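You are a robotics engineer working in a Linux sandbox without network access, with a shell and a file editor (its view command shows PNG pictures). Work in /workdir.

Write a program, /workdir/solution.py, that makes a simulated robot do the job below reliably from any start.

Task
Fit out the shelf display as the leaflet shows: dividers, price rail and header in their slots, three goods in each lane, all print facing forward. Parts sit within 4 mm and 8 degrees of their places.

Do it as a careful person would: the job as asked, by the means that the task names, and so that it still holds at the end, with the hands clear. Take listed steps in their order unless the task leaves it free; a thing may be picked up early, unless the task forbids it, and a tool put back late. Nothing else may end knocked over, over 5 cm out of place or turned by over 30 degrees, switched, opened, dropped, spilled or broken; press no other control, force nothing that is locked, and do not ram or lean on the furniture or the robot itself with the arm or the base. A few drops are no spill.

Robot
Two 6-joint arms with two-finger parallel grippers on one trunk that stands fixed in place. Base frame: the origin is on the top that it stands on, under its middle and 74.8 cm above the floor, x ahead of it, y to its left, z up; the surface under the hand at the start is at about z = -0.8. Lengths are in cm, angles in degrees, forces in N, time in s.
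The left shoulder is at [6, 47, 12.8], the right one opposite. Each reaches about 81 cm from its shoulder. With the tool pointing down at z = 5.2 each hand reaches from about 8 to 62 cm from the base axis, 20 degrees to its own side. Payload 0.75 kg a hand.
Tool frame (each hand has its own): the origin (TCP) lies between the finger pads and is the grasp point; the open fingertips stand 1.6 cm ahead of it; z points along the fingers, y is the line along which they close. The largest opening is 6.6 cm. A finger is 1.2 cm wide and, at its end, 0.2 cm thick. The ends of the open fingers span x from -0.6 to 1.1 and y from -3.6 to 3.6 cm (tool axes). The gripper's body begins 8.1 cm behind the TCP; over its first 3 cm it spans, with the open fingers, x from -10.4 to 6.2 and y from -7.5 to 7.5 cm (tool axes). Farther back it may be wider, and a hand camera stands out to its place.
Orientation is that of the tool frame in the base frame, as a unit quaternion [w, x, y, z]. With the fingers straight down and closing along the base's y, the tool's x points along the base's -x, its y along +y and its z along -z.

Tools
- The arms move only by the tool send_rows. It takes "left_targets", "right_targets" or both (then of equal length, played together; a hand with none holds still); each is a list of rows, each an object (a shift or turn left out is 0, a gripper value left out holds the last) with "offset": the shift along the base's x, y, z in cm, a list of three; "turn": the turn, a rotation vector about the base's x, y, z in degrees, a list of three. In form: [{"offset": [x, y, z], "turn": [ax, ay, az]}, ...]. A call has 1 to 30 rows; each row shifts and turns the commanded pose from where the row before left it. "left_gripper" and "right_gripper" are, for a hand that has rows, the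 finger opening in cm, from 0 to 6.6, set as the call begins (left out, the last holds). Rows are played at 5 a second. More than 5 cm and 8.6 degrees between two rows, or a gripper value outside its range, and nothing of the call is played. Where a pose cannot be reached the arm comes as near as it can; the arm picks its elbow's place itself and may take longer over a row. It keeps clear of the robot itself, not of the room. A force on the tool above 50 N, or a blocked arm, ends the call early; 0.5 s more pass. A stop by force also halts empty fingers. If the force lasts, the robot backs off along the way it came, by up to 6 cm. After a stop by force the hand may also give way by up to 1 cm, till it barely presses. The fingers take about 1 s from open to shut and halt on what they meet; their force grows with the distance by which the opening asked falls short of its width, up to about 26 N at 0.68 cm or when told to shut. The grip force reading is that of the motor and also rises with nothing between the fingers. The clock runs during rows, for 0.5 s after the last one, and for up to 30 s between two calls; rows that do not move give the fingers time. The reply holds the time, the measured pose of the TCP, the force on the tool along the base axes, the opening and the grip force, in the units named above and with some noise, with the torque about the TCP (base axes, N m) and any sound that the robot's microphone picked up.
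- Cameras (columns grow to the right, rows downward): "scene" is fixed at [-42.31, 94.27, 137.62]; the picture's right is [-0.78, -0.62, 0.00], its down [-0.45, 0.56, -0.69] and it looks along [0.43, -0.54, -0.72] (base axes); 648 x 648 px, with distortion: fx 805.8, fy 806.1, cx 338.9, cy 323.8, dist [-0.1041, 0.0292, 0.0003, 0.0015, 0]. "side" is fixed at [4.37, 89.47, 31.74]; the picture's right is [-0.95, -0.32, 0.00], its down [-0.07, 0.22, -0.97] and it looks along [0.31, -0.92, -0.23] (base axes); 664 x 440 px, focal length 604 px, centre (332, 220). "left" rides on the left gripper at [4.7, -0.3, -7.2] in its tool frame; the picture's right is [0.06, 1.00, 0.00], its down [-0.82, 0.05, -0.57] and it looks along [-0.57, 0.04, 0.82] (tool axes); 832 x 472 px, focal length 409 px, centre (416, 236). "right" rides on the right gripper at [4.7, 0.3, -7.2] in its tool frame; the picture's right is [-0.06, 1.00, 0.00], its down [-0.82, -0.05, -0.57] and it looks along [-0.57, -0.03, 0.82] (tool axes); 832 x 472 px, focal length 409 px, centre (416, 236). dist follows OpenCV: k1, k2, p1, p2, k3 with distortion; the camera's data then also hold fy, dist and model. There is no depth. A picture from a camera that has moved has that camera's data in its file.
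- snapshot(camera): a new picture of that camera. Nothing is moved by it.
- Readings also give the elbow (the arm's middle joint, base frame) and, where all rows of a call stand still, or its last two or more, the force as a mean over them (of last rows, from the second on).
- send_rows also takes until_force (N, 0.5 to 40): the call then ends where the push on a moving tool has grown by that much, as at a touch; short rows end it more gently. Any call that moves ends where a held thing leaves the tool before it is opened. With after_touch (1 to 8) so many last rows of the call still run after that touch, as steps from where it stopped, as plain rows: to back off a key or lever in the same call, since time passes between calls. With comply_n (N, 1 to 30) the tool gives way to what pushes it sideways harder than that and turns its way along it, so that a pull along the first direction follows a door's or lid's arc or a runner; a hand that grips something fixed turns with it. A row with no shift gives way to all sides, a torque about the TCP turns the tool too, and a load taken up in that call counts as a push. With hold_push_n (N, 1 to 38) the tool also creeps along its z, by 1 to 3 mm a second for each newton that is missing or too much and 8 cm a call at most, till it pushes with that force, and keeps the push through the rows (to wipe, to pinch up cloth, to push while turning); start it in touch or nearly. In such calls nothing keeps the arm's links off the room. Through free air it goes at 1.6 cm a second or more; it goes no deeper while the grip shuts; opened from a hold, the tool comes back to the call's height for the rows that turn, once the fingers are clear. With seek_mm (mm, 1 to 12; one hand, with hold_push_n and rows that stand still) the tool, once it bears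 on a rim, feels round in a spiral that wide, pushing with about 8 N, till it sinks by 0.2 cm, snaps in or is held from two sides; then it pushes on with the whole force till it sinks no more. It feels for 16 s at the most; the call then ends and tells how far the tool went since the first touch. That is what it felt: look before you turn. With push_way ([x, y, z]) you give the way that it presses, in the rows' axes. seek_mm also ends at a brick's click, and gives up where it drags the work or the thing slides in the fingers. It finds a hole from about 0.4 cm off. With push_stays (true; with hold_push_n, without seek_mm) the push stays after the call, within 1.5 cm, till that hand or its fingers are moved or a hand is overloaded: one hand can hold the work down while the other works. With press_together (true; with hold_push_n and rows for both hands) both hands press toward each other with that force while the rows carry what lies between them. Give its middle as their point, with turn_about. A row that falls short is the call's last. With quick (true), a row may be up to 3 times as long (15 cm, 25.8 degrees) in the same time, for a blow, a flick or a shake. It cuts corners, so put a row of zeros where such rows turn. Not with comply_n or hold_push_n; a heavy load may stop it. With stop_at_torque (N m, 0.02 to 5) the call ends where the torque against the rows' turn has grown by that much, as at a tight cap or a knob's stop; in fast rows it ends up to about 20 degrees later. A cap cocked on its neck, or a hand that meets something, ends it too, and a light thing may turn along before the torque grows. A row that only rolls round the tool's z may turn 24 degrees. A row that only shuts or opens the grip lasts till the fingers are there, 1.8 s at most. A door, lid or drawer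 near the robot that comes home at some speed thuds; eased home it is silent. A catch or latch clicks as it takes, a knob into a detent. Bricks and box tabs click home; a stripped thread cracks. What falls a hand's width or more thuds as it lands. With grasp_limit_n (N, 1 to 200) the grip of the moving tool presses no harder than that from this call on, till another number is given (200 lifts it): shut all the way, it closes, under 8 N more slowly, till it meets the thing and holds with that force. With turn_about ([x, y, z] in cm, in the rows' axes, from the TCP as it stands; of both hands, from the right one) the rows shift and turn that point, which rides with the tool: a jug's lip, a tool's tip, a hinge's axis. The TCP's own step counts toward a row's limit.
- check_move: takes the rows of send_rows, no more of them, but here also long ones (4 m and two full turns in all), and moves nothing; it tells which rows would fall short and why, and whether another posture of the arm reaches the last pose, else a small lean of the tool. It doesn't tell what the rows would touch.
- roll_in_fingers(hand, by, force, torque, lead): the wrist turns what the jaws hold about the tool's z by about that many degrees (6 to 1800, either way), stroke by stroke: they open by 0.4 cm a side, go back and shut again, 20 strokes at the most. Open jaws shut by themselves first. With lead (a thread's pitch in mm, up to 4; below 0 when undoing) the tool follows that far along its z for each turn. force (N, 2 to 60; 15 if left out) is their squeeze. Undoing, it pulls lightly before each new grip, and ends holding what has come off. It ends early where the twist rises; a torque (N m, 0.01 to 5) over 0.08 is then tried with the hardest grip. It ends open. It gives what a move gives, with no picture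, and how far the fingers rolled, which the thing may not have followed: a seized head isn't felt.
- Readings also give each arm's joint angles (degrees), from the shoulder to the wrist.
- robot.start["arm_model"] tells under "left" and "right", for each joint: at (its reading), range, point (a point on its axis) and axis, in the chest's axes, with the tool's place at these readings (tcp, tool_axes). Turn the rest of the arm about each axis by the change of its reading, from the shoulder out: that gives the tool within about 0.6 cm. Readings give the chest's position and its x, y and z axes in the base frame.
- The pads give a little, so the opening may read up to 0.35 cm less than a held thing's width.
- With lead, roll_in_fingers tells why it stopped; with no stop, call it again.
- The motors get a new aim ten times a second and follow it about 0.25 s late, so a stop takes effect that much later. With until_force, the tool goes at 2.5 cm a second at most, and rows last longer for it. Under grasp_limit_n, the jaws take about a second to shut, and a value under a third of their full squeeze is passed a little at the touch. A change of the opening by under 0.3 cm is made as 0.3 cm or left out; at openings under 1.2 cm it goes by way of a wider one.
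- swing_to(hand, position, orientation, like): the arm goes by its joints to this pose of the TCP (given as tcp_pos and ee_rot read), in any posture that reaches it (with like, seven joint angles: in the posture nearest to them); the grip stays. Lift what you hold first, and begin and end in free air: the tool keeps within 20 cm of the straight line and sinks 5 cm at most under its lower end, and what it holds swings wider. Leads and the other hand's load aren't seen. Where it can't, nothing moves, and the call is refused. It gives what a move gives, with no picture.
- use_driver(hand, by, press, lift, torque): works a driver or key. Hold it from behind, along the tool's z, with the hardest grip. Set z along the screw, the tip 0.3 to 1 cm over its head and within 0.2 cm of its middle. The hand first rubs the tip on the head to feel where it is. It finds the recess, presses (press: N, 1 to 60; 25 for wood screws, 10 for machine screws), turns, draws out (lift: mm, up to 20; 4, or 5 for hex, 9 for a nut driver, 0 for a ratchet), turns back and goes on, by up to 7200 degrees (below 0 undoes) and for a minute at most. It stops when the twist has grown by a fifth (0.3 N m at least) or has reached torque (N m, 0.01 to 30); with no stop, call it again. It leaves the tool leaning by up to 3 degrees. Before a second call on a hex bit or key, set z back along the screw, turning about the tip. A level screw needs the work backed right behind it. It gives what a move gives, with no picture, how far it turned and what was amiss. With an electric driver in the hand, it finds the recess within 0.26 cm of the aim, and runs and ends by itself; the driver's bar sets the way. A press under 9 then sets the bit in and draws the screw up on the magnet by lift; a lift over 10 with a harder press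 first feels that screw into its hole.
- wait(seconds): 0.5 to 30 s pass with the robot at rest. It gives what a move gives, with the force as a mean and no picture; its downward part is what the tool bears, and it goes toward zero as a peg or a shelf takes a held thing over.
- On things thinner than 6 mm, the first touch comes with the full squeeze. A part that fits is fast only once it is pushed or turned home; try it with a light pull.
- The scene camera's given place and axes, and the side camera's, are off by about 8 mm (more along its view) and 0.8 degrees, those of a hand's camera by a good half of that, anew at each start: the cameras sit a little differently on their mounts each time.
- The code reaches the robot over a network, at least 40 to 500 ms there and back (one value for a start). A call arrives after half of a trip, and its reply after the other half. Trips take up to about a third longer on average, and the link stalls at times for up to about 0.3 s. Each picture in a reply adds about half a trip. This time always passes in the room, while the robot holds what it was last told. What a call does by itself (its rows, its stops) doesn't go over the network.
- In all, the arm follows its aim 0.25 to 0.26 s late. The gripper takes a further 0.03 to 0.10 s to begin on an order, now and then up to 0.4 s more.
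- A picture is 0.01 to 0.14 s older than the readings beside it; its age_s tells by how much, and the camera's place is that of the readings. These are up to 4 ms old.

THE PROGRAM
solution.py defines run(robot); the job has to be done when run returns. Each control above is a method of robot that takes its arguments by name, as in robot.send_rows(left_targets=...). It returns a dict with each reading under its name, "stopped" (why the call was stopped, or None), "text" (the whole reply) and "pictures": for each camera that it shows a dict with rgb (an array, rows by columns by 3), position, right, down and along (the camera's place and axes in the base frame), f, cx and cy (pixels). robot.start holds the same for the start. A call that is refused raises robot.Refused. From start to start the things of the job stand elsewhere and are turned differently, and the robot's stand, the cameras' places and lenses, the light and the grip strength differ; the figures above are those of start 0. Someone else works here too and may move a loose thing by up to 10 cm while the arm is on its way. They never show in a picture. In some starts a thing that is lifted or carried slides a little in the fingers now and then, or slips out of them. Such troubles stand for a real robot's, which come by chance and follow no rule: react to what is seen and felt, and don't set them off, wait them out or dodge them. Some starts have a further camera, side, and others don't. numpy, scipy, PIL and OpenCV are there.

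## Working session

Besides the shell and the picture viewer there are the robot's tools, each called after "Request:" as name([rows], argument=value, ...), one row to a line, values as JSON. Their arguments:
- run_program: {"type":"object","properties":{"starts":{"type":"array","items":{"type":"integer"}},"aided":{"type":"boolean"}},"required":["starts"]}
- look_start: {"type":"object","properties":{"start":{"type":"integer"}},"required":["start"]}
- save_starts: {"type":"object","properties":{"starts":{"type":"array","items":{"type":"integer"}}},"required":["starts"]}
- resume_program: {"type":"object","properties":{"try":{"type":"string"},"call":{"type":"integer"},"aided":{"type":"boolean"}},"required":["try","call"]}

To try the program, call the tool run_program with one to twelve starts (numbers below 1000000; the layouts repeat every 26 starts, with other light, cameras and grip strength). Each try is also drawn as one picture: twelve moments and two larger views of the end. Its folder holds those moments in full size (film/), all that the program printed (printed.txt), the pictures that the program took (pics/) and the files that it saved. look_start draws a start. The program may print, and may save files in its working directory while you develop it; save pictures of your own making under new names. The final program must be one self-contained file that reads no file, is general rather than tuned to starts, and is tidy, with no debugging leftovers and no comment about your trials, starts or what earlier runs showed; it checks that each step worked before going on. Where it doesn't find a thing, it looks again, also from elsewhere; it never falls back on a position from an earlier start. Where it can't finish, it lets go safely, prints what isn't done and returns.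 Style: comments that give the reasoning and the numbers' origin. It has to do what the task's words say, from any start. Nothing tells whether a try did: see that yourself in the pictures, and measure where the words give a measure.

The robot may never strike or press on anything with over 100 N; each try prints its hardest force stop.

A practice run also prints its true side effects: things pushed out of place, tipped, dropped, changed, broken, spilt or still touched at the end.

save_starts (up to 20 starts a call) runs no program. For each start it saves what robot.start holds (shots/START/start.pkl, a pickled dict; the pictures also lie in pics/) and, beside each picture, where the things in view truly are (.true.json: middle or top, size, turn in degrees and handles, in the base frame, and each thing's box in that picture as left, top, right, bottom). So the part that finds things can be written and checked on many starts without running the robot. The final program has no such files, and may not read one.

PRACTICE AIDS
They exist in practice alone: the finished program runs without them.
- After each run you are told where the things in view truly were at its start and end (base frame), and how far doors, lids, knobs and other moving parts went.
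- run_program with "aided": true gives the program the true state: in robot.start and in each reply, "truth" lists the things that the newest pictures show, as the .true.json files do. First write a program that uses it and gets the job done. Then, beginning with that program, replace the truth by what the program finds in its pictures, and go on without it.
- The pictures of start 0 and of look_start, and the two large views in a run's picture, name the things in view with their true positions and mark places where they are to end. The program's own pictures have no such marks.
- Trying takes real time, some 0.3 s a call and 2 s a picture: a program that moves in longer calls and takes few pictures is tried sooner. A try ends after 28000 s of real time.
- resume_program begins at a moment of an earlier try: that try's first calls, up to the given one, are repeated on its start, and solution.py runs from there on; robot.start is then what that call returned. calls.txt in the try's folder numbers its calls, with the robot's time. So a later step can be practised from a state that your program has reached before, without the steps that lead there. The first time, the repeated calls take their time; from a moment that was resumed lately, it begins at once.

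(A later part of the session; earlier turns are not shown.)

```bash
cd /workdir/dev; cat src/h_move.py src/i_find.py
```

```text
# ---------------------------------------------------------------------------
# Getting about: routes that keep clear of everything, and places to look from.
# ---------------------------------------------------------------------------

MARGIN = 1.6  # a moving arm strays about a centimetre from its path
SWAY = np.array([0.8, 0.8, 0.6, 0.5, 0.5, 0.45])  # about how many cm the hand moves for a degree of each joint
PARKED = {"left": np.array([-10, 5, 65, 0, 100, 0.0]), "right": np.array([10, 5, 65, 0, 100, 0.0])}  # high, to the side


def travel(first, second):
    return norm((second - first) * SWAY, axis=-1)


class Mover:
    def __init__(self, scene):
        self.scene, self.random = scene, np.random.default_rng(0)

    def waypoints(self, arm, ends, count):
        """Postures between and above the two ends."""
        tools = arm.tool_at(ends)
        share = self.random.uniform(-0.1, 1.1, (count, 1)).clip(0, 1)
        stray = self.random.normal(size=(count, 6)) * self.random.uniform(0, 1, (count, 1))
        rise = self.random.uniform(0, 24, count)
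        poses = turn(Z, 70 * stray[:, 3]) @ tools[(share[:, 0] > self.random.uniform(size=count)).astype(int)]
        poses[:, :3, 3] = origin(tools[0]) + share * (origin(tools[1]) - origin(tools[0])) + stray[:, :3] * [10, 10, 0]
        raised = shift(z=np.array([3, 6, 10, 14, 18]))[:, None] @ tools
        backed = tools @ shift(z=-np.array([4, 8, 13]))[:, None]
        poses = np.concatenate([*raised, *backed, shift(z=rise) @ poses])
        mixed = ends[0] + share * (ends[1] - ends[0]) + 20 * stray - np.outer(rise, [0, 1, 0, 0, 0, 0])
        return np.vstack([arm.joints_for(poses), mixed[::2]])

    def route(self, arm, goal, solids):
        """Postures that lead to `goal`, or None: A* over random waypoints, each leg checked when it comes up."""
        ends = np.array([arm.joints, goal])
        load = arm.load_balls
        tight = arm.rooms(ends, solids, arm.gap, load)
        upward = arm.tool_at(ends)[:, 2, :3]

        def allowed(joints, tipping):
            # Near an end that is itself in a tight spot, less than the margin has to do.
            gone = np.sqrt(np.cumsum(((joints[:, None] - ends) * SWAY)**2, -1))[..., [1, 2, 5]]
            needed = np.minimum(MARGIN, (tight - 0.2 + gone * [0.01, 0.04, 0.07]).min(1))
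            fine = (arm.rooms(joints, solids, arm.gap, load) > needed).all(-1)
            if load is not None:  # tipping a load more than need be would twist it in the fingers
                tipped = norm(arm.tool_at(joints)[:, None, 2, :3] - upward, axis=-1).sum(1)
                fine &= tipped < norm(upward[0] - upward[1]) + tipping
            return fine

        for count, tipping in ((0, 0.5), (80, 0.5), (80, 1.5), (300, 4)):
            nodes = self.waypoints(arm, ends, count)
            nodes = nodes[joint_room(nodes) > 2]
            nodes = np.vstack([ends, nodes[allowed(nodes, tipping)]]) if len(nodes) else ends
            apart = travel(nodes[:, None], nodes)
            queue, reached = [(0.0, 0.0, 0, 0)], {}
            for _ in range(60 + 5 * count):
                while queue and queue[0][2] in reached:
                    heapq.heappop(queue)
                if not queue:
                    break
                _, cost, node, before = heapq.heappop(queue)
                if not allowed(np.linspace(nodes[before], nodes[node], int(apart[before, node] / 1.5) + 2), tipping).all():
                    continue
                reached[node] = [*reached.get(before, []), nodes[node]]
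                if node == 1:
                    return reached[node][1:]
                for other in set(range(len(nodes))) - set(reached):
                    further = cost + apart[node, other] + 4
                    heapq.heappush(queue, (further + 1.3 * apart[other, 1] + 4 * (other != 1), further, other, node))
        return None

    def go(self, arm, goal):
        """Take the arm to a posture, over the goods if it can: one of them may have been moved unseen."""
        scene, other = self.scene, self.scene.other(arm)
        above = arm.room(np.array([arm.joints, goal]), scene.goods_layer, arm.gap, arm.load_balls).min() > 0.8
        route = self.route(arm, goal, scene.around(arm) + scene.goods_layer * int(above))
        if route is None and other.load is None and travel(goal, PARKED[arm.side]) > 0:
            self.park(other)
        route = route or self.route(arm, goal, scene.around(arm))
        if route is None:
            raise Setback(f"the {arm.side} arm finds no free way")
        for joints in route:
            arm.sweep(joints, 3.0 if arm.load is None else 2.2)

    def park(self, arm):
        if travel(arm.joints, PARKED[arm.side]) > 3:
            self.go(arm, PARKED[arm.side])

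    def make_room(self, arm, tools):
        """Send the other arm away if it is near where this one is going to work."""
        other = self.scene.other(arm)
        if other.load is None and arm.room(arm.joints_for(tools), other.solids(), WIDEST, arm.load_balls).min() < FAR:
            self.park(other)

    def viewpoint(self, arm, points, distance, elevation=(35, 85), azimuth=(0, 360), earlier=(), subject=None,
                  keep_off=(), haste=1.0):
        """The posture from which the camera best sees `points`, or None.

        The ranges say from where to look; directions other than those of the `earlier`
        views are preferred, and so is a short way there, the more the greater the `haste`.
        """
        count, centre = 4000, points.mean(0)
        spread = [self.random.uniform(*limits, count)
                  for limits in (azimuth, elevation, distance, (0, 360), (-20, 0), (-12, 12))]
        cameras = (shift(*centre) @ turn(Z, spread[0]) @ turn(Y, -90 - spread[1]) @ shift(z=-spread[2])
                   @ turn(Z, spread[3]) @ turn(X, spread[4]) @ turn(Y, spread[5]))
        joints = arm.joints_for(cameras @ inverse(arm.mount), passes=0)
        usable = np.flatnonzero(joint_room(joints) > 3)[:600]
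        cameras, joints = cameras[usable], joints[usable]
        area = cv2.erode(arm.lens.free_area(arm.mount, arm.gap).astype(np.uint8), np.ones((31, 31))) > 0
        seen = arm.lens.within(area, arm.lens.project(cameras, points))
        seen &= in_sight([*self.scene.screens(subject), *self.scene.other(arm).solids(), *keep_off],
                         origin(cameras)[:, None], points)
        fresh = np.full(len(joints), 0.9)
        for view in earlier:
            fresh = np.minimum(fresh, norm(unit(origin(cameras) - centre) - unit(origin(view.pose) - centre), axis=-1))
        score = 2 * seen.mean(1) + fresh - haste * travel(arm.joints, joints) / 250
        order = [k for k in np.argsort(-score) if seen[k].mean() > 0.25]
        solids = [*self.scene.around(arm), *self.scene.goods_layer, *keep_off]
        for first in range(0, len(order), 40):
            some = joints[order[first:first + 40]]
            free = arm.room(some, solids, arm.gap) > MARGIN + 0.6
            if free.any():
                return some[free.argmax()]
        return None

    def snap(self, arm):
        picture = arm.link.robot.snapshot(camera=arm.side)["pictures"][arm.side]
        return View(arm, picture, arm.gap, self.scene.other(arm).solids())

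    def look(self, arm, points, distance, **wishes):
        """Go where the points can be seen and take a picture; a list of that one view, or of none."""
        if arm.gap < WIDEST - 0.4:
            arm.grip(WIDEST)
        for _ in range(2):
            joints = self.viewpoint(arm, points, distance, **wishes)
            if joints is not None:
                with suppress(Setback):
                    self.go(arm, joints)
                    return [self.snap(arm)]
        return []


# ---------------------------------------------------------------------------
# Finding the display, the leaflet and the parts.
# ---------------------------------------------------------------------------

FAIR_FIT = 0.33  # parts fit their pictures by 0.4 to 0.9, look-alikes by less than 0.3
CLEAR_LEAD = 0.025  # about half of what print in plain view adds to the fit
SPINS = np.arange(0, 360, 30)


def warmth_step(views, screens, points, inward):
    """How much warmer in hue the pictures are just inside rows of points than just outside."""
    total, count = 0, 3
    for view in views:
        inner, outer = (view.colours(view.project(points + side * inward)) + 1 for side in (1, -1))
        step = inner @ [1, 0, -1] / inner.sum(-1) - outer @ [1, 0, -1] / outer.sum(-1)
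        seen = view.sees(points, screens)
        total, count = total + (seen * np.clip(step, -0.04, 0.04)).sum(-1), count + seen.sum(-1)
    return total / count


def sight_leaflet(views, bench, screens):
    """The leaflet as a block, or None. It is a leaning card of cream paper on a bluish table."""
    x, spin = grid(np.arange(10, 22, 0.25), np.arange(-8, 8.1))
    feet = bench @ shift(x) @ turn(Z, spin) @ turn(Y, LEAFLET_LEAN)
    steps = warmth_step(views, screens, place(feet, np.outer(np.arange(-12, 13), [0, 1, 0])), 0.3 * bench[:3, X])
    foot, clearest, ends = feet[steps.argmax()], [steps.max()], []
    for side in (-1, 1):
        y = side * np.arange(11, 34, 0.2)
        steps = warmth_step(views, screens, place(foot @ shift(y=y), np.outer(np.arange(1, 20), [0, 0, 1])),
                            -0.3 * side * foot[:3, Y])
        clearest.append(steps.max())
        ends.append(y[steps.argmax()])
    # The sheet has the proportions of A4. Its left end, away from all work, needn't be clear.
    width = np.clip(ends[1] - ends[0], 38, 46) if clearest[2] > 0.015 else 46
    return Solid.spanning(foot, (-0.2, 16), (ends[0] - 0.2, ends[0] + width), (0, 0.72 * width)) if min(clearest[:2]) > 0.015 else None


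class Finder:
    def __init__(self, scene, mover):
        self.scene, self.mover = scene, mover

    def calibrate(self):
        """Look at the base from six sides with each hand. Gives the views."""
        scene, calibration = self.scene, Calibration(self.scene.arms)
        for wanted, arm in itertools.product((2, 6), scene.arms):
            for _ in range(10):
                if len(calibration.slots[arm]) < wanted:
                    slots = place(scene.display, SLOTS[:, :3] * scene.scale)
                    for view in self.mover.look(arm, slots, (24, 45), elevation=(48, 88),
                                                earlier=calibration.views[arm], haste=wanted < 3):
                        calibration.add(view)
            if len(calibration.slots[arm]) < wanted - 1:
                raise Setback(f"the {arm.side} camera does not find the display's base")
            self.mover.park(arm)
            scene.display, scene.scale = calibration.solve()
            if all(calibration.slots.values()):  # one arm alone leaves the display some centimetres off
                scene.furnish()
        return list(itertools.chain(*calibration.views.values()))

    def survey(self):
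        scene, (left, right) = self.scene, self.scene.arms
        views = self.calibrate()
        views = self.search((HEADER, RAIL, DIVIDER), RACK_ZONE, views, 3)
        for thing in scene.things:
            length = thing.kind.blocks[0, 3] * thing.scale - 0.6
            scene.fittings.append(Solid.spanning(thing.pose, (-2.2, 2.2), (-length, length), (-4, -0.15)))  # its rack
        views = self.search((BOX, BOTTLE, CAN), GOODS_ZONE, views, 2)
        corner = place(scene.bench, np.stack(grid([14, 20], [-30, -22, -14, 0], [0, 10]), -1))
        for arm in (right, right, left, right, left):
            views += self.mover.look(arm, corner, (28, 45), azimuth=(120, 260), earlier=views[-3:])
            if leaflet := sight_leaflet(views, scene.bench, scene.screens()):
                scene.fittings.append(leaflet)
                scene.unexplored = []
                return
        raise Setback("the leaflet is not found")

    def missing(self, kind):
        return kind.count - sum(thing.kind is kind for thing in self.scene.things)

    def idle_arms(self, point):
        """The arms that hold nothing, the nearer one to the point first."""
        return sorted((arm for arm in self.scene.arms if arm.load is None), key=lambda arm: norm(arm.shoulder - point))

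    def look(self, points, distance, **wishes):
        for arm in self.idle_arms(points.mean(0)):
            if views := self.mover.look(arm, points, distance, **wishes):
                return views
        return []

    def search(self, kinds, zone, views, times):
        """Look over the zone, each spot so many times and then more often, till no part of these kinds is missing."""
        scene, views = self.scene, list(views)
        spots = place(scene.bench, np.stack(grid(*(np.arange(low + 2, high, 4) for low, high in zone), [5]), -1))
        spots = spots[room_among(scene.screens() + scene.unexplored[-1:], spots[:, None], 0) > 0]
        near = norm(spots[:, None] - spots, axis=-1) < 14
        tried = np.zeros(len(spots))
        for wanted in range(times, times + 4):
            for _ in range(10):
                need = np.maximum(wanted - tried - sum(view.sees(spots, scene.screens()) * 1 for view in views), 0)
                if (near @ need).max() < 6:
                    break
                patch = near[(near @ need).argmax()]
                tried += 0.3 * patch  # so that spots which nothing can see are given up
                views += self.look(spots[patch & (need > 0)], (26, 42), elevation=(45, 75), earlier=views[-3:])
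            for kind in kinds:
                self.discover(kind, zone, views)
            if not any(map(self.missing, kinds)):
                return views
        raise Setback("not found: " + ", ".join(f"{self.missing(kind)} x {kind.name}" for kind in kinds if self.missing(kind)))

    def discover(self, kind, zone, views):
        """Add to the scene the missing parts of this kind that the views show in the zone."""
        scene = self.scene
        if not self.missing(kind):
            return
        if kind in GOODS:
            poses = scene.bench @ shift(*grid(*(np.arange(*span, 1.5) for span in zone)))
        else:  # the racks hold the panels as high, and about the same way round, as the display does
            steps = (1.5, 0.4) if kind is DIVIDER else (0.4, 1.5)
            x, y, spin = grid(*(np.arange(*span, step) for span, step in zip(zone, steps)), np.arange(-6, 7, 3))
            poses = (scene.display @ shift(x, y, BACK_BAR_HEIGHT * scene.scale * (kind is HEADER))
                     @ turn(Z, spin + 90 * (kind is DIVIDER)))
        views = [view for view in views if view.sees(origin(poses[::7])).any()]
        scores = Thing(kind, poses[0], scene.scale).matcher(views, scene.screens(), 0.4)(poses, 40)
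        for _ in range(self.missing(kind) + 3):
            taken = scene.parts()
            scores[room_among(taken, origin(poses)[:, None], 0) < 2] = 0
            if not self.missing(kind) or scores.max() < 0.2:
                break
            thing = Thing(kind, poses[scores.argmax()], scene.scale)
            scores[room_among(thing.solids(), origin(poses)[:, None], 0) < 1] = 0
            if self.locate(thing, views)[0] > FAIR_FIT and room_among(taken, thing.points(), 0) > 0.1:
                scene.things.append(thing)

    def locate(self, thing, views):
        if thing.kind in GOODS:
            return thing.locate(views, STANDING, self.scene.screens(thing), SPINS)
        return thing.locate(views, SLOTTED, self.scene.screens(thing))

    def inspect(self, thing):
        """Measure a standing part afresh, from two sides or more until its front is certain."""
        views, known, merit = [], thing.pose, 0
        for attempt in range(5):
            front = heading(thing.pose) + 180
            azimuth = (front - 60, front + 60) if thing.kind in GOODS and attempt % 2 == 0 else (0, 360)
            fresh = self.look(thing.points(), (18, 34), elevation=(35, 65), azimuth=azimuth, earlier=views, subject=thing)
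            views += fresh
            if fresh and len(views) > 1:
                thing.pose = known
                merit, lead = self.locate(thing, views)
                if merit < FAIR_FIT - 0.15 or merit > FAIR_FIT and lead > CLEAR_LEAD:
                    break
        if merit < FAIR_FIT:
            thing.pose = known
            self.lose(thing)

    def lose(self, thing):
        """Search for a part that is not where it was, first nearby."""
        self.scene.things.remove(thing)
        x, y, _ = origin(inverse(self.scene.bench) @ thing.pose)
        try:
            self.search([thing.kind], ((x - 13, x + 13), (y - 13, y + 13)), [], 2)
        except Setback:
            self.search([thing.kind], GOODS_ZONE if thing.kind in GOODS else RACK_ZONE, [], 2)
        raise Setback(f"a {thing.kind.name} was not where it had been")
```

```bash
cd /workdir/dev; cat src/j_plan.py src/k_work.py src/l_job.py
```

```text
# ---------------------------------------------------------------------------
# Choosing grips. Where no one grip serves both for taking a part and for putting
# it in place, goods are set down and taken anew, and panels change hands in the air.
# ---------------------------------------------------------------------------

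RISES = np.array([0, 4.5, 8, 12, 17.0])  # out of a slot, over a divider, and at last over all goods
BACK_OFF = 5.5  # takes the fingertips well clear of a panel
RELAY_COST = 3.0  # as much as a hand tilted by 60 degrees at both ends

Grip = namedtuple("Grip", "arm grasp width cost")  # `grasp` is the tool's pose in the part's frame
Plan = namedtuple("Plan", "cost first station second", defaults=(np.inf, None, None, None))


def posture_costs(arm, tools, required, solids, gaps, strict=True):
    """What each column of tool poses costs the arm; infinite unless the first `required` poses can be had."""
    joints = arm.joints_for(tools, passes=1)
    reach = joint_room(joints)
    usable = np.flatnonzero((reach[:required] > 3 * strict).all(0))
    room = np.full(tools.shape[1], -1.0)
    if len(usable):
        room[usable] = arm.room(joints[:2, usable], solids, gaps[usable]).min(0) + 0.25 * (not strict)
    # Tilted with its camera on top, the hand still sees what it takes, so that way is the cheaper.
    tilt = (180 - lean(tools[0])) / np.where(tools[0, :, Z, X] > 0, 50, 28)
    costs = tilt**2 + 0.3 / np.maximum(room, 0.05) + 4 / np.maximum(reach[0], 1) + 0.6 * (reach < 2).sum(0)
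    return np.where(room > 0.05, costs, np.inf)


class Planner:
    def __init__(self, scene):
        self.scene, self.random = scene, np.random.default_rng(1)

    def costs(self, thing, grips, poses, in_air=False, strict=True):
        """What it costs to take or leave the thing with each grip, at one pose or at one for each."""
        scene, costs = self.scene, np.full(len(grips), np.inf)
        arms, grasps, widths, _ = map(np.array, zip(*grips))
        tools = poses @ grasps
        for arm in scene.arms:
            own = (arms == arm) & (in_air | (np.abs(tools[:, Z, Y]) < 0.15))
            if own.any() and in_air:
                costs[own] = posture_costs(arm, tools[own] @ shift(z=-np.array([[0], [BACK_OFF]])), 2,
                                           [solid.grown(MARGIN) for solid in scene.obstacles(thing) + scene.goods_layer],
                                           widths[own] + 4)
            elif own.any():
                costs[own] = posture_costs(arm, shift(z=RISES[:, None]) @ tools[own], 2 if thing.kind is HEADER else 3,
                                           scene.obstacles(thing), widths[own] + 0.8, strict)
        return costs

    def carrying(self, grips, starts, ends):
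        """What it costs to carry the thing between these poses with each grip."""
        arms, grasps, _, _ = map(np.array, zip(*grips))
        costs = np.zeros(len(grips))
        for arm in set(arms):
            own = arms == arm
            costs[own] = travel(*(arm.joints_for((poses @ grasps)[own], passes=0) for poses in (starts, ends))) / 100
        return np.nan_to_num(costs**2, nan=np.inf)

    def plan(self, thing, goal):
        """The cheapest way to get the thing to `goal`, from where it stands or as it is held."""
        every = [Grip(arm, *each) for arm in self.scene.arms for each in zip(*thing.grasps())]
        own = np.array([grip.cost for grip in every])
        # A panel goes into its slots best from an upright hand at its middle.
        care = 3 if thing.kind in PANELS else 1
        leaving = care * (own + self.costs(thing, every, goal))
        if holder := self.scene.holder(thing):
            firsts, taking = [holder.grip_used._replace(grasp=inverse(holder.hold))], np.zeros(1)
            direct = care * (firsts[0].cost + self.costs(thing, firsts, goal, strict=False))
        else:
            firsts, taking = every, own + self.costs(thing, every, thing.pose)
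            direct = taking + leaving
        direct += self.carrying(firsts, thing.pose, goal)
        best = Plan(direct.min(), firsts[direct.argmin()])
        if best.cost > taking.min() + leaving.min() + RELAY_COST:
            best = min(best, self.relay(thing, goal, firsts, taking, every, leaving), key=lambda plan: plan.cost)
        return best

    def relay(self, thing, goal, firsts, taking, seconds, leaving):
        """The cheapest of many random ways to change from one of the first grips to one of the second."""
        in_air, count = thing.kind in PANELS, 2500
        rows, columns = (np.argsort(costs)[:min(80, np.isfinite(costs).sum())] for costs in (taking, leaving))
        firsts, seconds = [firsts[k] for k in rows], [seconds[k] for k in columns]
        pairs = taking[rows, None] + leaving[columns]
        if in_air:
            arms, grasps, _, _ = map(np.array, zip(*seconds))
            balls = hand_balls(grasps, 3.0)
            for row, first in zip(pairs, firsts):
                row[(arms == first.arm) | (room_among(hand_solids(first.grasp, 3.0), *balls) < 0.8)] = np.inf
        if not np.isfinite(pairs).any():
            return Plan()
        odds = np.exp((pairs.min() - pairs.ravel()) / 1.5)
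        row, column = np.divmod(self.random.choice(pairs.size, count, p=odds / odds.sum()), len(seconds))
        stations, costs = self.stations(thing, count)
        costs += RELAY_COST + pairs[row, column]
        for grips, chosen, end in ((firsts, row, thing.pose), (seconds, column, goal)):
            if (alive := np.isfinite(costs)).any():
                some = [grips[k] for k in chosen[alive]]
                costs[alive] += 0.5 * self.costs(thing, some, stations[alive], in_air) + self.carrying(some, stations[alive], end)
        for k in np.argsort(costs)[:np.isfinite(costs).sum()]:
            plan = Plan(costs[k], firsts[row[k]], stations[k], seconds[column[k]])
            if not in_air or arms_apart(plan):
                return plan
        return Plan()

    def stations(self, thing, count):
        """Random poses for changing grips, and their costs: free spots of the table, or the air over it."""
        scene, uniform = self.scene, self.random.uniform
        if thing.kind in PANELS:
            poses = (scene.bench @ shift(uniform(-18, 4, count), uniform(-22, 26, count), uniform(18, 30, count))
                     @ turn(Z, uniform(0, 360, count)) @ turn(X, uniform(-35, 35, count)))
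            balls = thing.balls(np.eye(4))
            room = room_among(scene.obstacles(thing) + scene.goods_layer, place(poses, balls[:, :3]), balls[:, 3])
            return poses, np.where(room > MARGIN + 0.5, (lean(poses) / 40)**2, np.inf)
        spots = scene.bench @ shift(uniform(-30, 12, 4 * count), uniform(-40, 30, 4 * count))
        room = room_among(scene.screens(thing), place(spots, [[0, 0, 1], [0, 0, 8], [0, 0, 15]]), 3.5 + 1.5)
        best = np.argsort(-room)[:count]
        poses = spots[best] @ turn(Z, uniform(0, 360, count))
        way = norm(origin(poses) - origin(scene.bench), axis=-1)
        return poses, np.where(room[best] > 0, way / 30 - room[best] / FAR + 1, np.inf)


def arms_apart(plan):
    giver, taker = plan.first.arm, plan.second.arm
    joints = [grip.arm.joints_for(plan.station @ grip.grasp @ shift(z=-np.array([0, BACK_OFF]))) for grip in plan[1::2]]
    return all(taker.room(joints[1], giver.solids(posture, 3.0), 3.0).min() > 0.7 for posture in joints[0])


# ---------------------------------------------------------------------------
# Handling the parts.
# ---------------------------------------------------------------------------

SQUEEZE = {True: 200, False: 15}


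class Worker:
    def __init__(self, scene, mover):
        self.scene, self.mover = scene, mover

    def overhead(self, arm, tool):
        """The tool pose straight above `tool` that is higher than the goods, or the highest that the arm can have."""
        scene, tools = self.scene, shift(z=np.arange(22.0)) @ tool
        joints = np.nan_to_num(arm.joints_for(tools))
        rooms = arm.room(joints, scene.obstacles(arm.load), arm.gap)
        possible = np.cumprod((joint_room(joints) > 0) & (rooms > min(rooms[0], 1) - 0.4)).sum()
        centres, radii = hand_balls(tools, arm.gap, arm.load_balls)
        clear = np.minimum((centres[..., Z] - radii).min(-1) - origin(scene.bench)[Z] - BOTTLE.height * scene.scale,
                           room_among(scene.parts(arm.load), centres, radii))
        return tools[min(max(possible - 1, 0), (clear < MARGIN).sum())]

    def come_over(self, arm, tool):
        top = self.overhead(arm, tool)
        self.mover.make_room(arm, blend(tool, top, [0, 0.5, 1]))
        self.mover.go(arm, arm.joints_for(top))

    def rise(self, arm):
        """Lift the hand straight up, slowly as long as it is among other things."""
        start, top = arm.tool, self.overhead(arm, arm.tool)
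        if stride(start, top) > 5:
            arm.glide(shift(z=4) @ start, 0.6, free=False)
        if stride(start, top) > 0:
            arm.glide(top, 1.5, free=False)

    def close_on(self, thing, grip):
        arm, before = grip.arm, grip.arm.gap
        arm.grip(0, grasp_limit_n=SQUEEZE[thing.kind in PANELS])
        if not arm.grips(grip.width):
            arm.grip(before)
            raise Setback(f"the fingers found no hold on a {thing.kind.name}")
        arm.load, arm.hold, arm.grip_used = thing, inverse(grip.grasp), grip

    def recover(self):
        """After a setback, feel what the hands still hold and lift them clear."""
        arms = self.scene.arms
        arms[0].link.call("wait", seconds=1.5)  # fingers that have lost their load shut within this time
        for arm in arms:
            if arm.load is not None and not arm.grips(arm.grip_used.width):
                arm.load = None
        for arm in arms:
            with suppress(Setback):
                self.rise(arm)

    def last_look(self, arm, thing, spread):
        """Check from just before the thing that it is still there; this also cancels the arm's own error."""
        view, screens, known = self.mover.snap(arm), self.scene.screens(thing), thing.pose
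        if view.sees(thing.points(), screens).mean() > 0.2:
            merit, _ = thing.locate([view], spread, screens)
            if merit < 0.1 or norm(origin(thing.pose) - origin(known)) > 0.9:
                thing.pose = known
                raise Setback(f"a {thing.kind.name} has moved")

    def pick(self, thing, grip):
        arm = grip.arm
        if arm.gap < WIDEST - 0.2:
            arm.grip(WIDEST)
        tool = thing.pose @ grip.grasp
        self.come_over(arm, tool)
        height = thing.points(200)[:, Z].max() + 3.5 - origin(tool)[Z]
        if origin(arm.tool)[Z] > origin(tool)[Z] + height + 1:
            arm.glide(shift(z=height) @ tool, 1.5)
        self.last_look(arm, thing, MEASURED)
        tool = thing.pose @ grip.grasp
        if grip.width + 1.7 < WIDEST - 0.3:
            arm.grip(grip.width + 1.7)
        arm.settle(shift(z=min(height - 1, origin(arm.tool)[Z] - origin(tool)[Z])) @ tool, within=0.2)
        arm.settle(tool)
        self.close_on(thing, grip)
        self.rise(arm)

    def release(self, arm, pose):
        gap = arm.grip_used.width + (1.3 if arm.load.kind in PANELS else 0.7)
        arm.load.pose, arm.load = pose, None
        arm.grip(gap)

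    def hand_over(self, thing, plan):
        giver, taker = plan.first.arm, plan.second.arm
        tool = plan.station @ inverse(giver.hold)
        self.mover.make_room(giver, tool[None])
        self.mover.go(giver, giver.joints_for(tool))
        views = [self.mover.snap(giver)] + self.watch(giver, thing.points(), [])
        self.measure_hold(giver, views)
        self.mover.go(taker, taker.joints_for(thing.pose @ plan.second.grasp @ shift(z=-BACK_OFF)))
        self.last_look(taker, thing, MEASURED)
        taker.grip(2.0)
        taker.settle(thing.pose @ plan.second.grasp)
        self.close_on(thing, plan.second)
        self.release(giver, thing.pose)
        giver.glide(giver.tool @ shift(z=-BACK_OFF), 0.8, free=False)

    def watch(self, arm, points, tools):
        """Have the other hand look at the arm's load, from where it won't be in the way of these tool poses."""
        thing, other = arm.load, self.scene.other(arm)
        keep_off = [solid for tool in tools for solid in arm.solids(arm.joints_for(tool))]
        front = heading(thing.pose) + 180
        if thing.kind is DIVIDER and (other.shoulder - origin(thing.pose)) @ thing.pose[:3, X] > 0:
            front += 180
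        for spread in (50, 180):
            if views := self.mover.look(other, points, (17, 36), elevation=(15, 60), azimuth=(front - spread, front + spread),
                                        subject=thing, keep_off=keep_off):
                return views
        return []

    def measure_hold(self, arm, views):
        thing = arm.load
        merit, _ = thing.locate(views, held(arm.hold), self.scene.screens(thing))
        if merit > 0.2:
            arm.hold = inverse(arm.tool) @ thing.pose
        thing.pose = arm.tool @ arm.hold

    def bring(self, arm, goal, entry):
        """Carry the load to `entry`, above its goal, and measure how it sits in the hand. Gives the arms that see it."""
        thing = arm.load
        self.come_over(arm, shift(z=origin(goal)[Z] - origin(entry)[Z]) @ entry @ inverse(arm.hold))
        arm.glide(entry @ inverse(arm.hold), 1.5)
        tool = goal @ inverse(arm.hold)
        views = self.watch(arm, np.vstack([thing.points(20), thing.outline(goal)]), [tool, self.overhead(arm, tool)])
        views.append(self.mover.snap(arm))
        self.measure_hold(arm, views)
        return [view.arm for view in views]

    def put(self, arm, pose, within=0.12):
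        arm.settle(pose @ inverse(arm.hold), origin(arm.hold), within)

    def set_down(self, arm, goal, ahead):
        """Stand the load at `goal`, coming down `ahead` cm before it to keep off the row behind."""
        watchers = self.bring(arm, goal, goal @ shift(-ahead, 0, 7.5))
        self.put(arm, goal @ shift(-0.3 * ahead, 0, 5.8), 0.2)  # just over the dividers
        self.put(arm, goal @ shift(z=3.5))  # just over the price rail
        arm.glide(goal @ shift(z=0.8) @ inverse(arm.hold))
        self.measure_hold(arm, [self.mover.snap(each) for each in watchers])
        self.put(arm, goal @ shift(z=0.4))
        arm.glide(goal @ shift(z=-0.15) @ inverse(arm.hold), 0.3, free=False)
        self.release(arm, goal)
        self.rise(arm)

    def insert(self, arm, goal):
        """Push a panel's tabs into their slots; their bevelled tips forgive about 2 mm."""
        thing = arm.load
        tab = -thing.kind.bottom * thing.scale
        # It comes down a little aside: a divider ends 1 mm before the back bar, and the others pass the dividers' ends.
        aside = self.scene.display[:3, X] * (1 if thing.kind is HEADER else -1)
        watchers = self.bring(arm, goal, shift(*0.6 * aside) @ goal @ shift(z=tab + 1.7))
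        for across in (0, 0, 0.15, -0.15, 0.3, -0.3):
            self.put(arm, shift(*0.45 * aside) @ goal @ shift(across, 0, tab + 0.6), 0.2)
            self.put(arm, goal @ shift(across, 0, tab + 0.35), 0.08)
            arm.glide(goal @ shift(across, 0, tab - 0.75) @ inverse(arm.hold), 0.2, free=False)
            if difference(goal, thing.pose)[Z] < tab - 0.3:
                break
            arm.glide(shift(z=1.2) @ arm.tool, 0.5, free=False)
            self.measure_hold(arm, [self.mover.snap(each) for each in watchers])
        else:
            raise Setback(f"the tabs of the {thing.kind.name} miss their slots")
        for press in (0.5, 1.0, 1.5):  # the arm presses with some 15 N for each cm that it is kept from its aim
            arm.glide(goal @ shift(z=-press) @ inverse(arm.hold), 0.3, free=False)
            self.measure_hold(arm, [self.mover.snap(each) for each in watchers])
            if standing_out(thing, goal) < 0.2:
                break
        if standing_out(thing, goal) > 0.6:
            raise Setback(f"the {thing.kind.name} does not go into its slots")
        arm.glide(arm.tool, free=False)
        self.release(arm, thing.pose)
        self.rise(arm)


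def standing_out(panel, goal):
    """How far the higher end of the panel is above its place."""
    return (panel.outline(panel.pose) - panel.outline(goal))[:, Z].max()


# ---------------------------------------------------------------------------
# The job, in the leaflet's order.
# ---------------------------------------------------------------------------

ROWS = (5.13, 0.0, -5.13)  # three goods share a divider's length
# The can goes in last in each row: the fingers reach it over its lower neighbours, but not them past it.
LANES = ((BOX, -LANE), (BOTTLE, LANE), (CAN, 0.0))
# Each step: the kind of part, then x, y, z and heading of its place in the display.
STEPS = ([(DIVIDER, 0, y, 0, 90) for y in DIVIDER_LINES] + [(RAIL, RAIL_LINE, 0, 0, 0)]
         + [(kind, x, y, 0, 0) for x in ROWS for kind, y in LANES] + [(HEADER, HEADER_LINE, 0, BACK_BAR_HEIGHT, 0)])


class Job:
    def __init__(self, robot):
        link = Link(robot)
        self.scene = Scene([Arm(link, "left"), Arm(link, "right")])
        self.mover, self.planner = Mover(self.scene), Planner(self.scene)
        self.finder, self.worker = Finder(self.scene, self.mover), Worker(self.scene, self.mover)
        self.done = {}  # the part that each finished step has put in place

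    def goal(self, step):
        return self.scene.display @ shift(*np.multiply(step[1:4], self.scene.scale)) @ turn(Z, step[4])

    def choose(self, kind, goal):
        spare = [thing for thing in self.scene.things if thing.kind is kind and thing not in self.done.values()]
        for thing in spare:
            if self.scene.holder(thing) or norm(origin(thing.pose) - origin(goal)) < 3:
                return thing
        return min(spare, key=lambda thing: self.planner.plan(thing, goal).cost) if len(spare) > 1 else spare[0]

    def advance(self, step):
        """Bring a part for this step one stage nearer to its place."""
        kind, goal = step[0], self.goal(step)
        thing = self.choose(kind, goal)
        for _ in range(8):
            arm = self.scene.holder(thing)
            if arm is None:
                self.finder.inspect(thing)
                off = difference(goal, thing.pose)
                if norm(off[:3]) < 0.27 and norm(off[3:]) < 5:
                    self.done[step] = thing
                    return
            plan = self.planner.plan(thing, goal)
            if not np.isfinite(plan.cost):
                raise Setback(f"no way to get a {kind.name} to its place")
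            if arm is None:
                self.worker.pick(thing, plan.first)
            elif plan.second is None:
                self.worker.insert(arm, goal) if kind in PANELS else self.worker.set_down(arm, goal, 2.0)
            elif kind in PANELS:
                self.worker.hand_over(thing, plan)
            else:
                self.worker.set_down(arm, plan.station, 0.0)
        raise Setback(f"the {kind.name} does not stay in its place")

    def persist(self, action, *arguments):
        """Try the action again after each setback, ten times at most."""
        for _ in range(9):
            try:
                return action(*arguments)
            except Setback:
                self.worker.recover()
        return action(*arguments)
```

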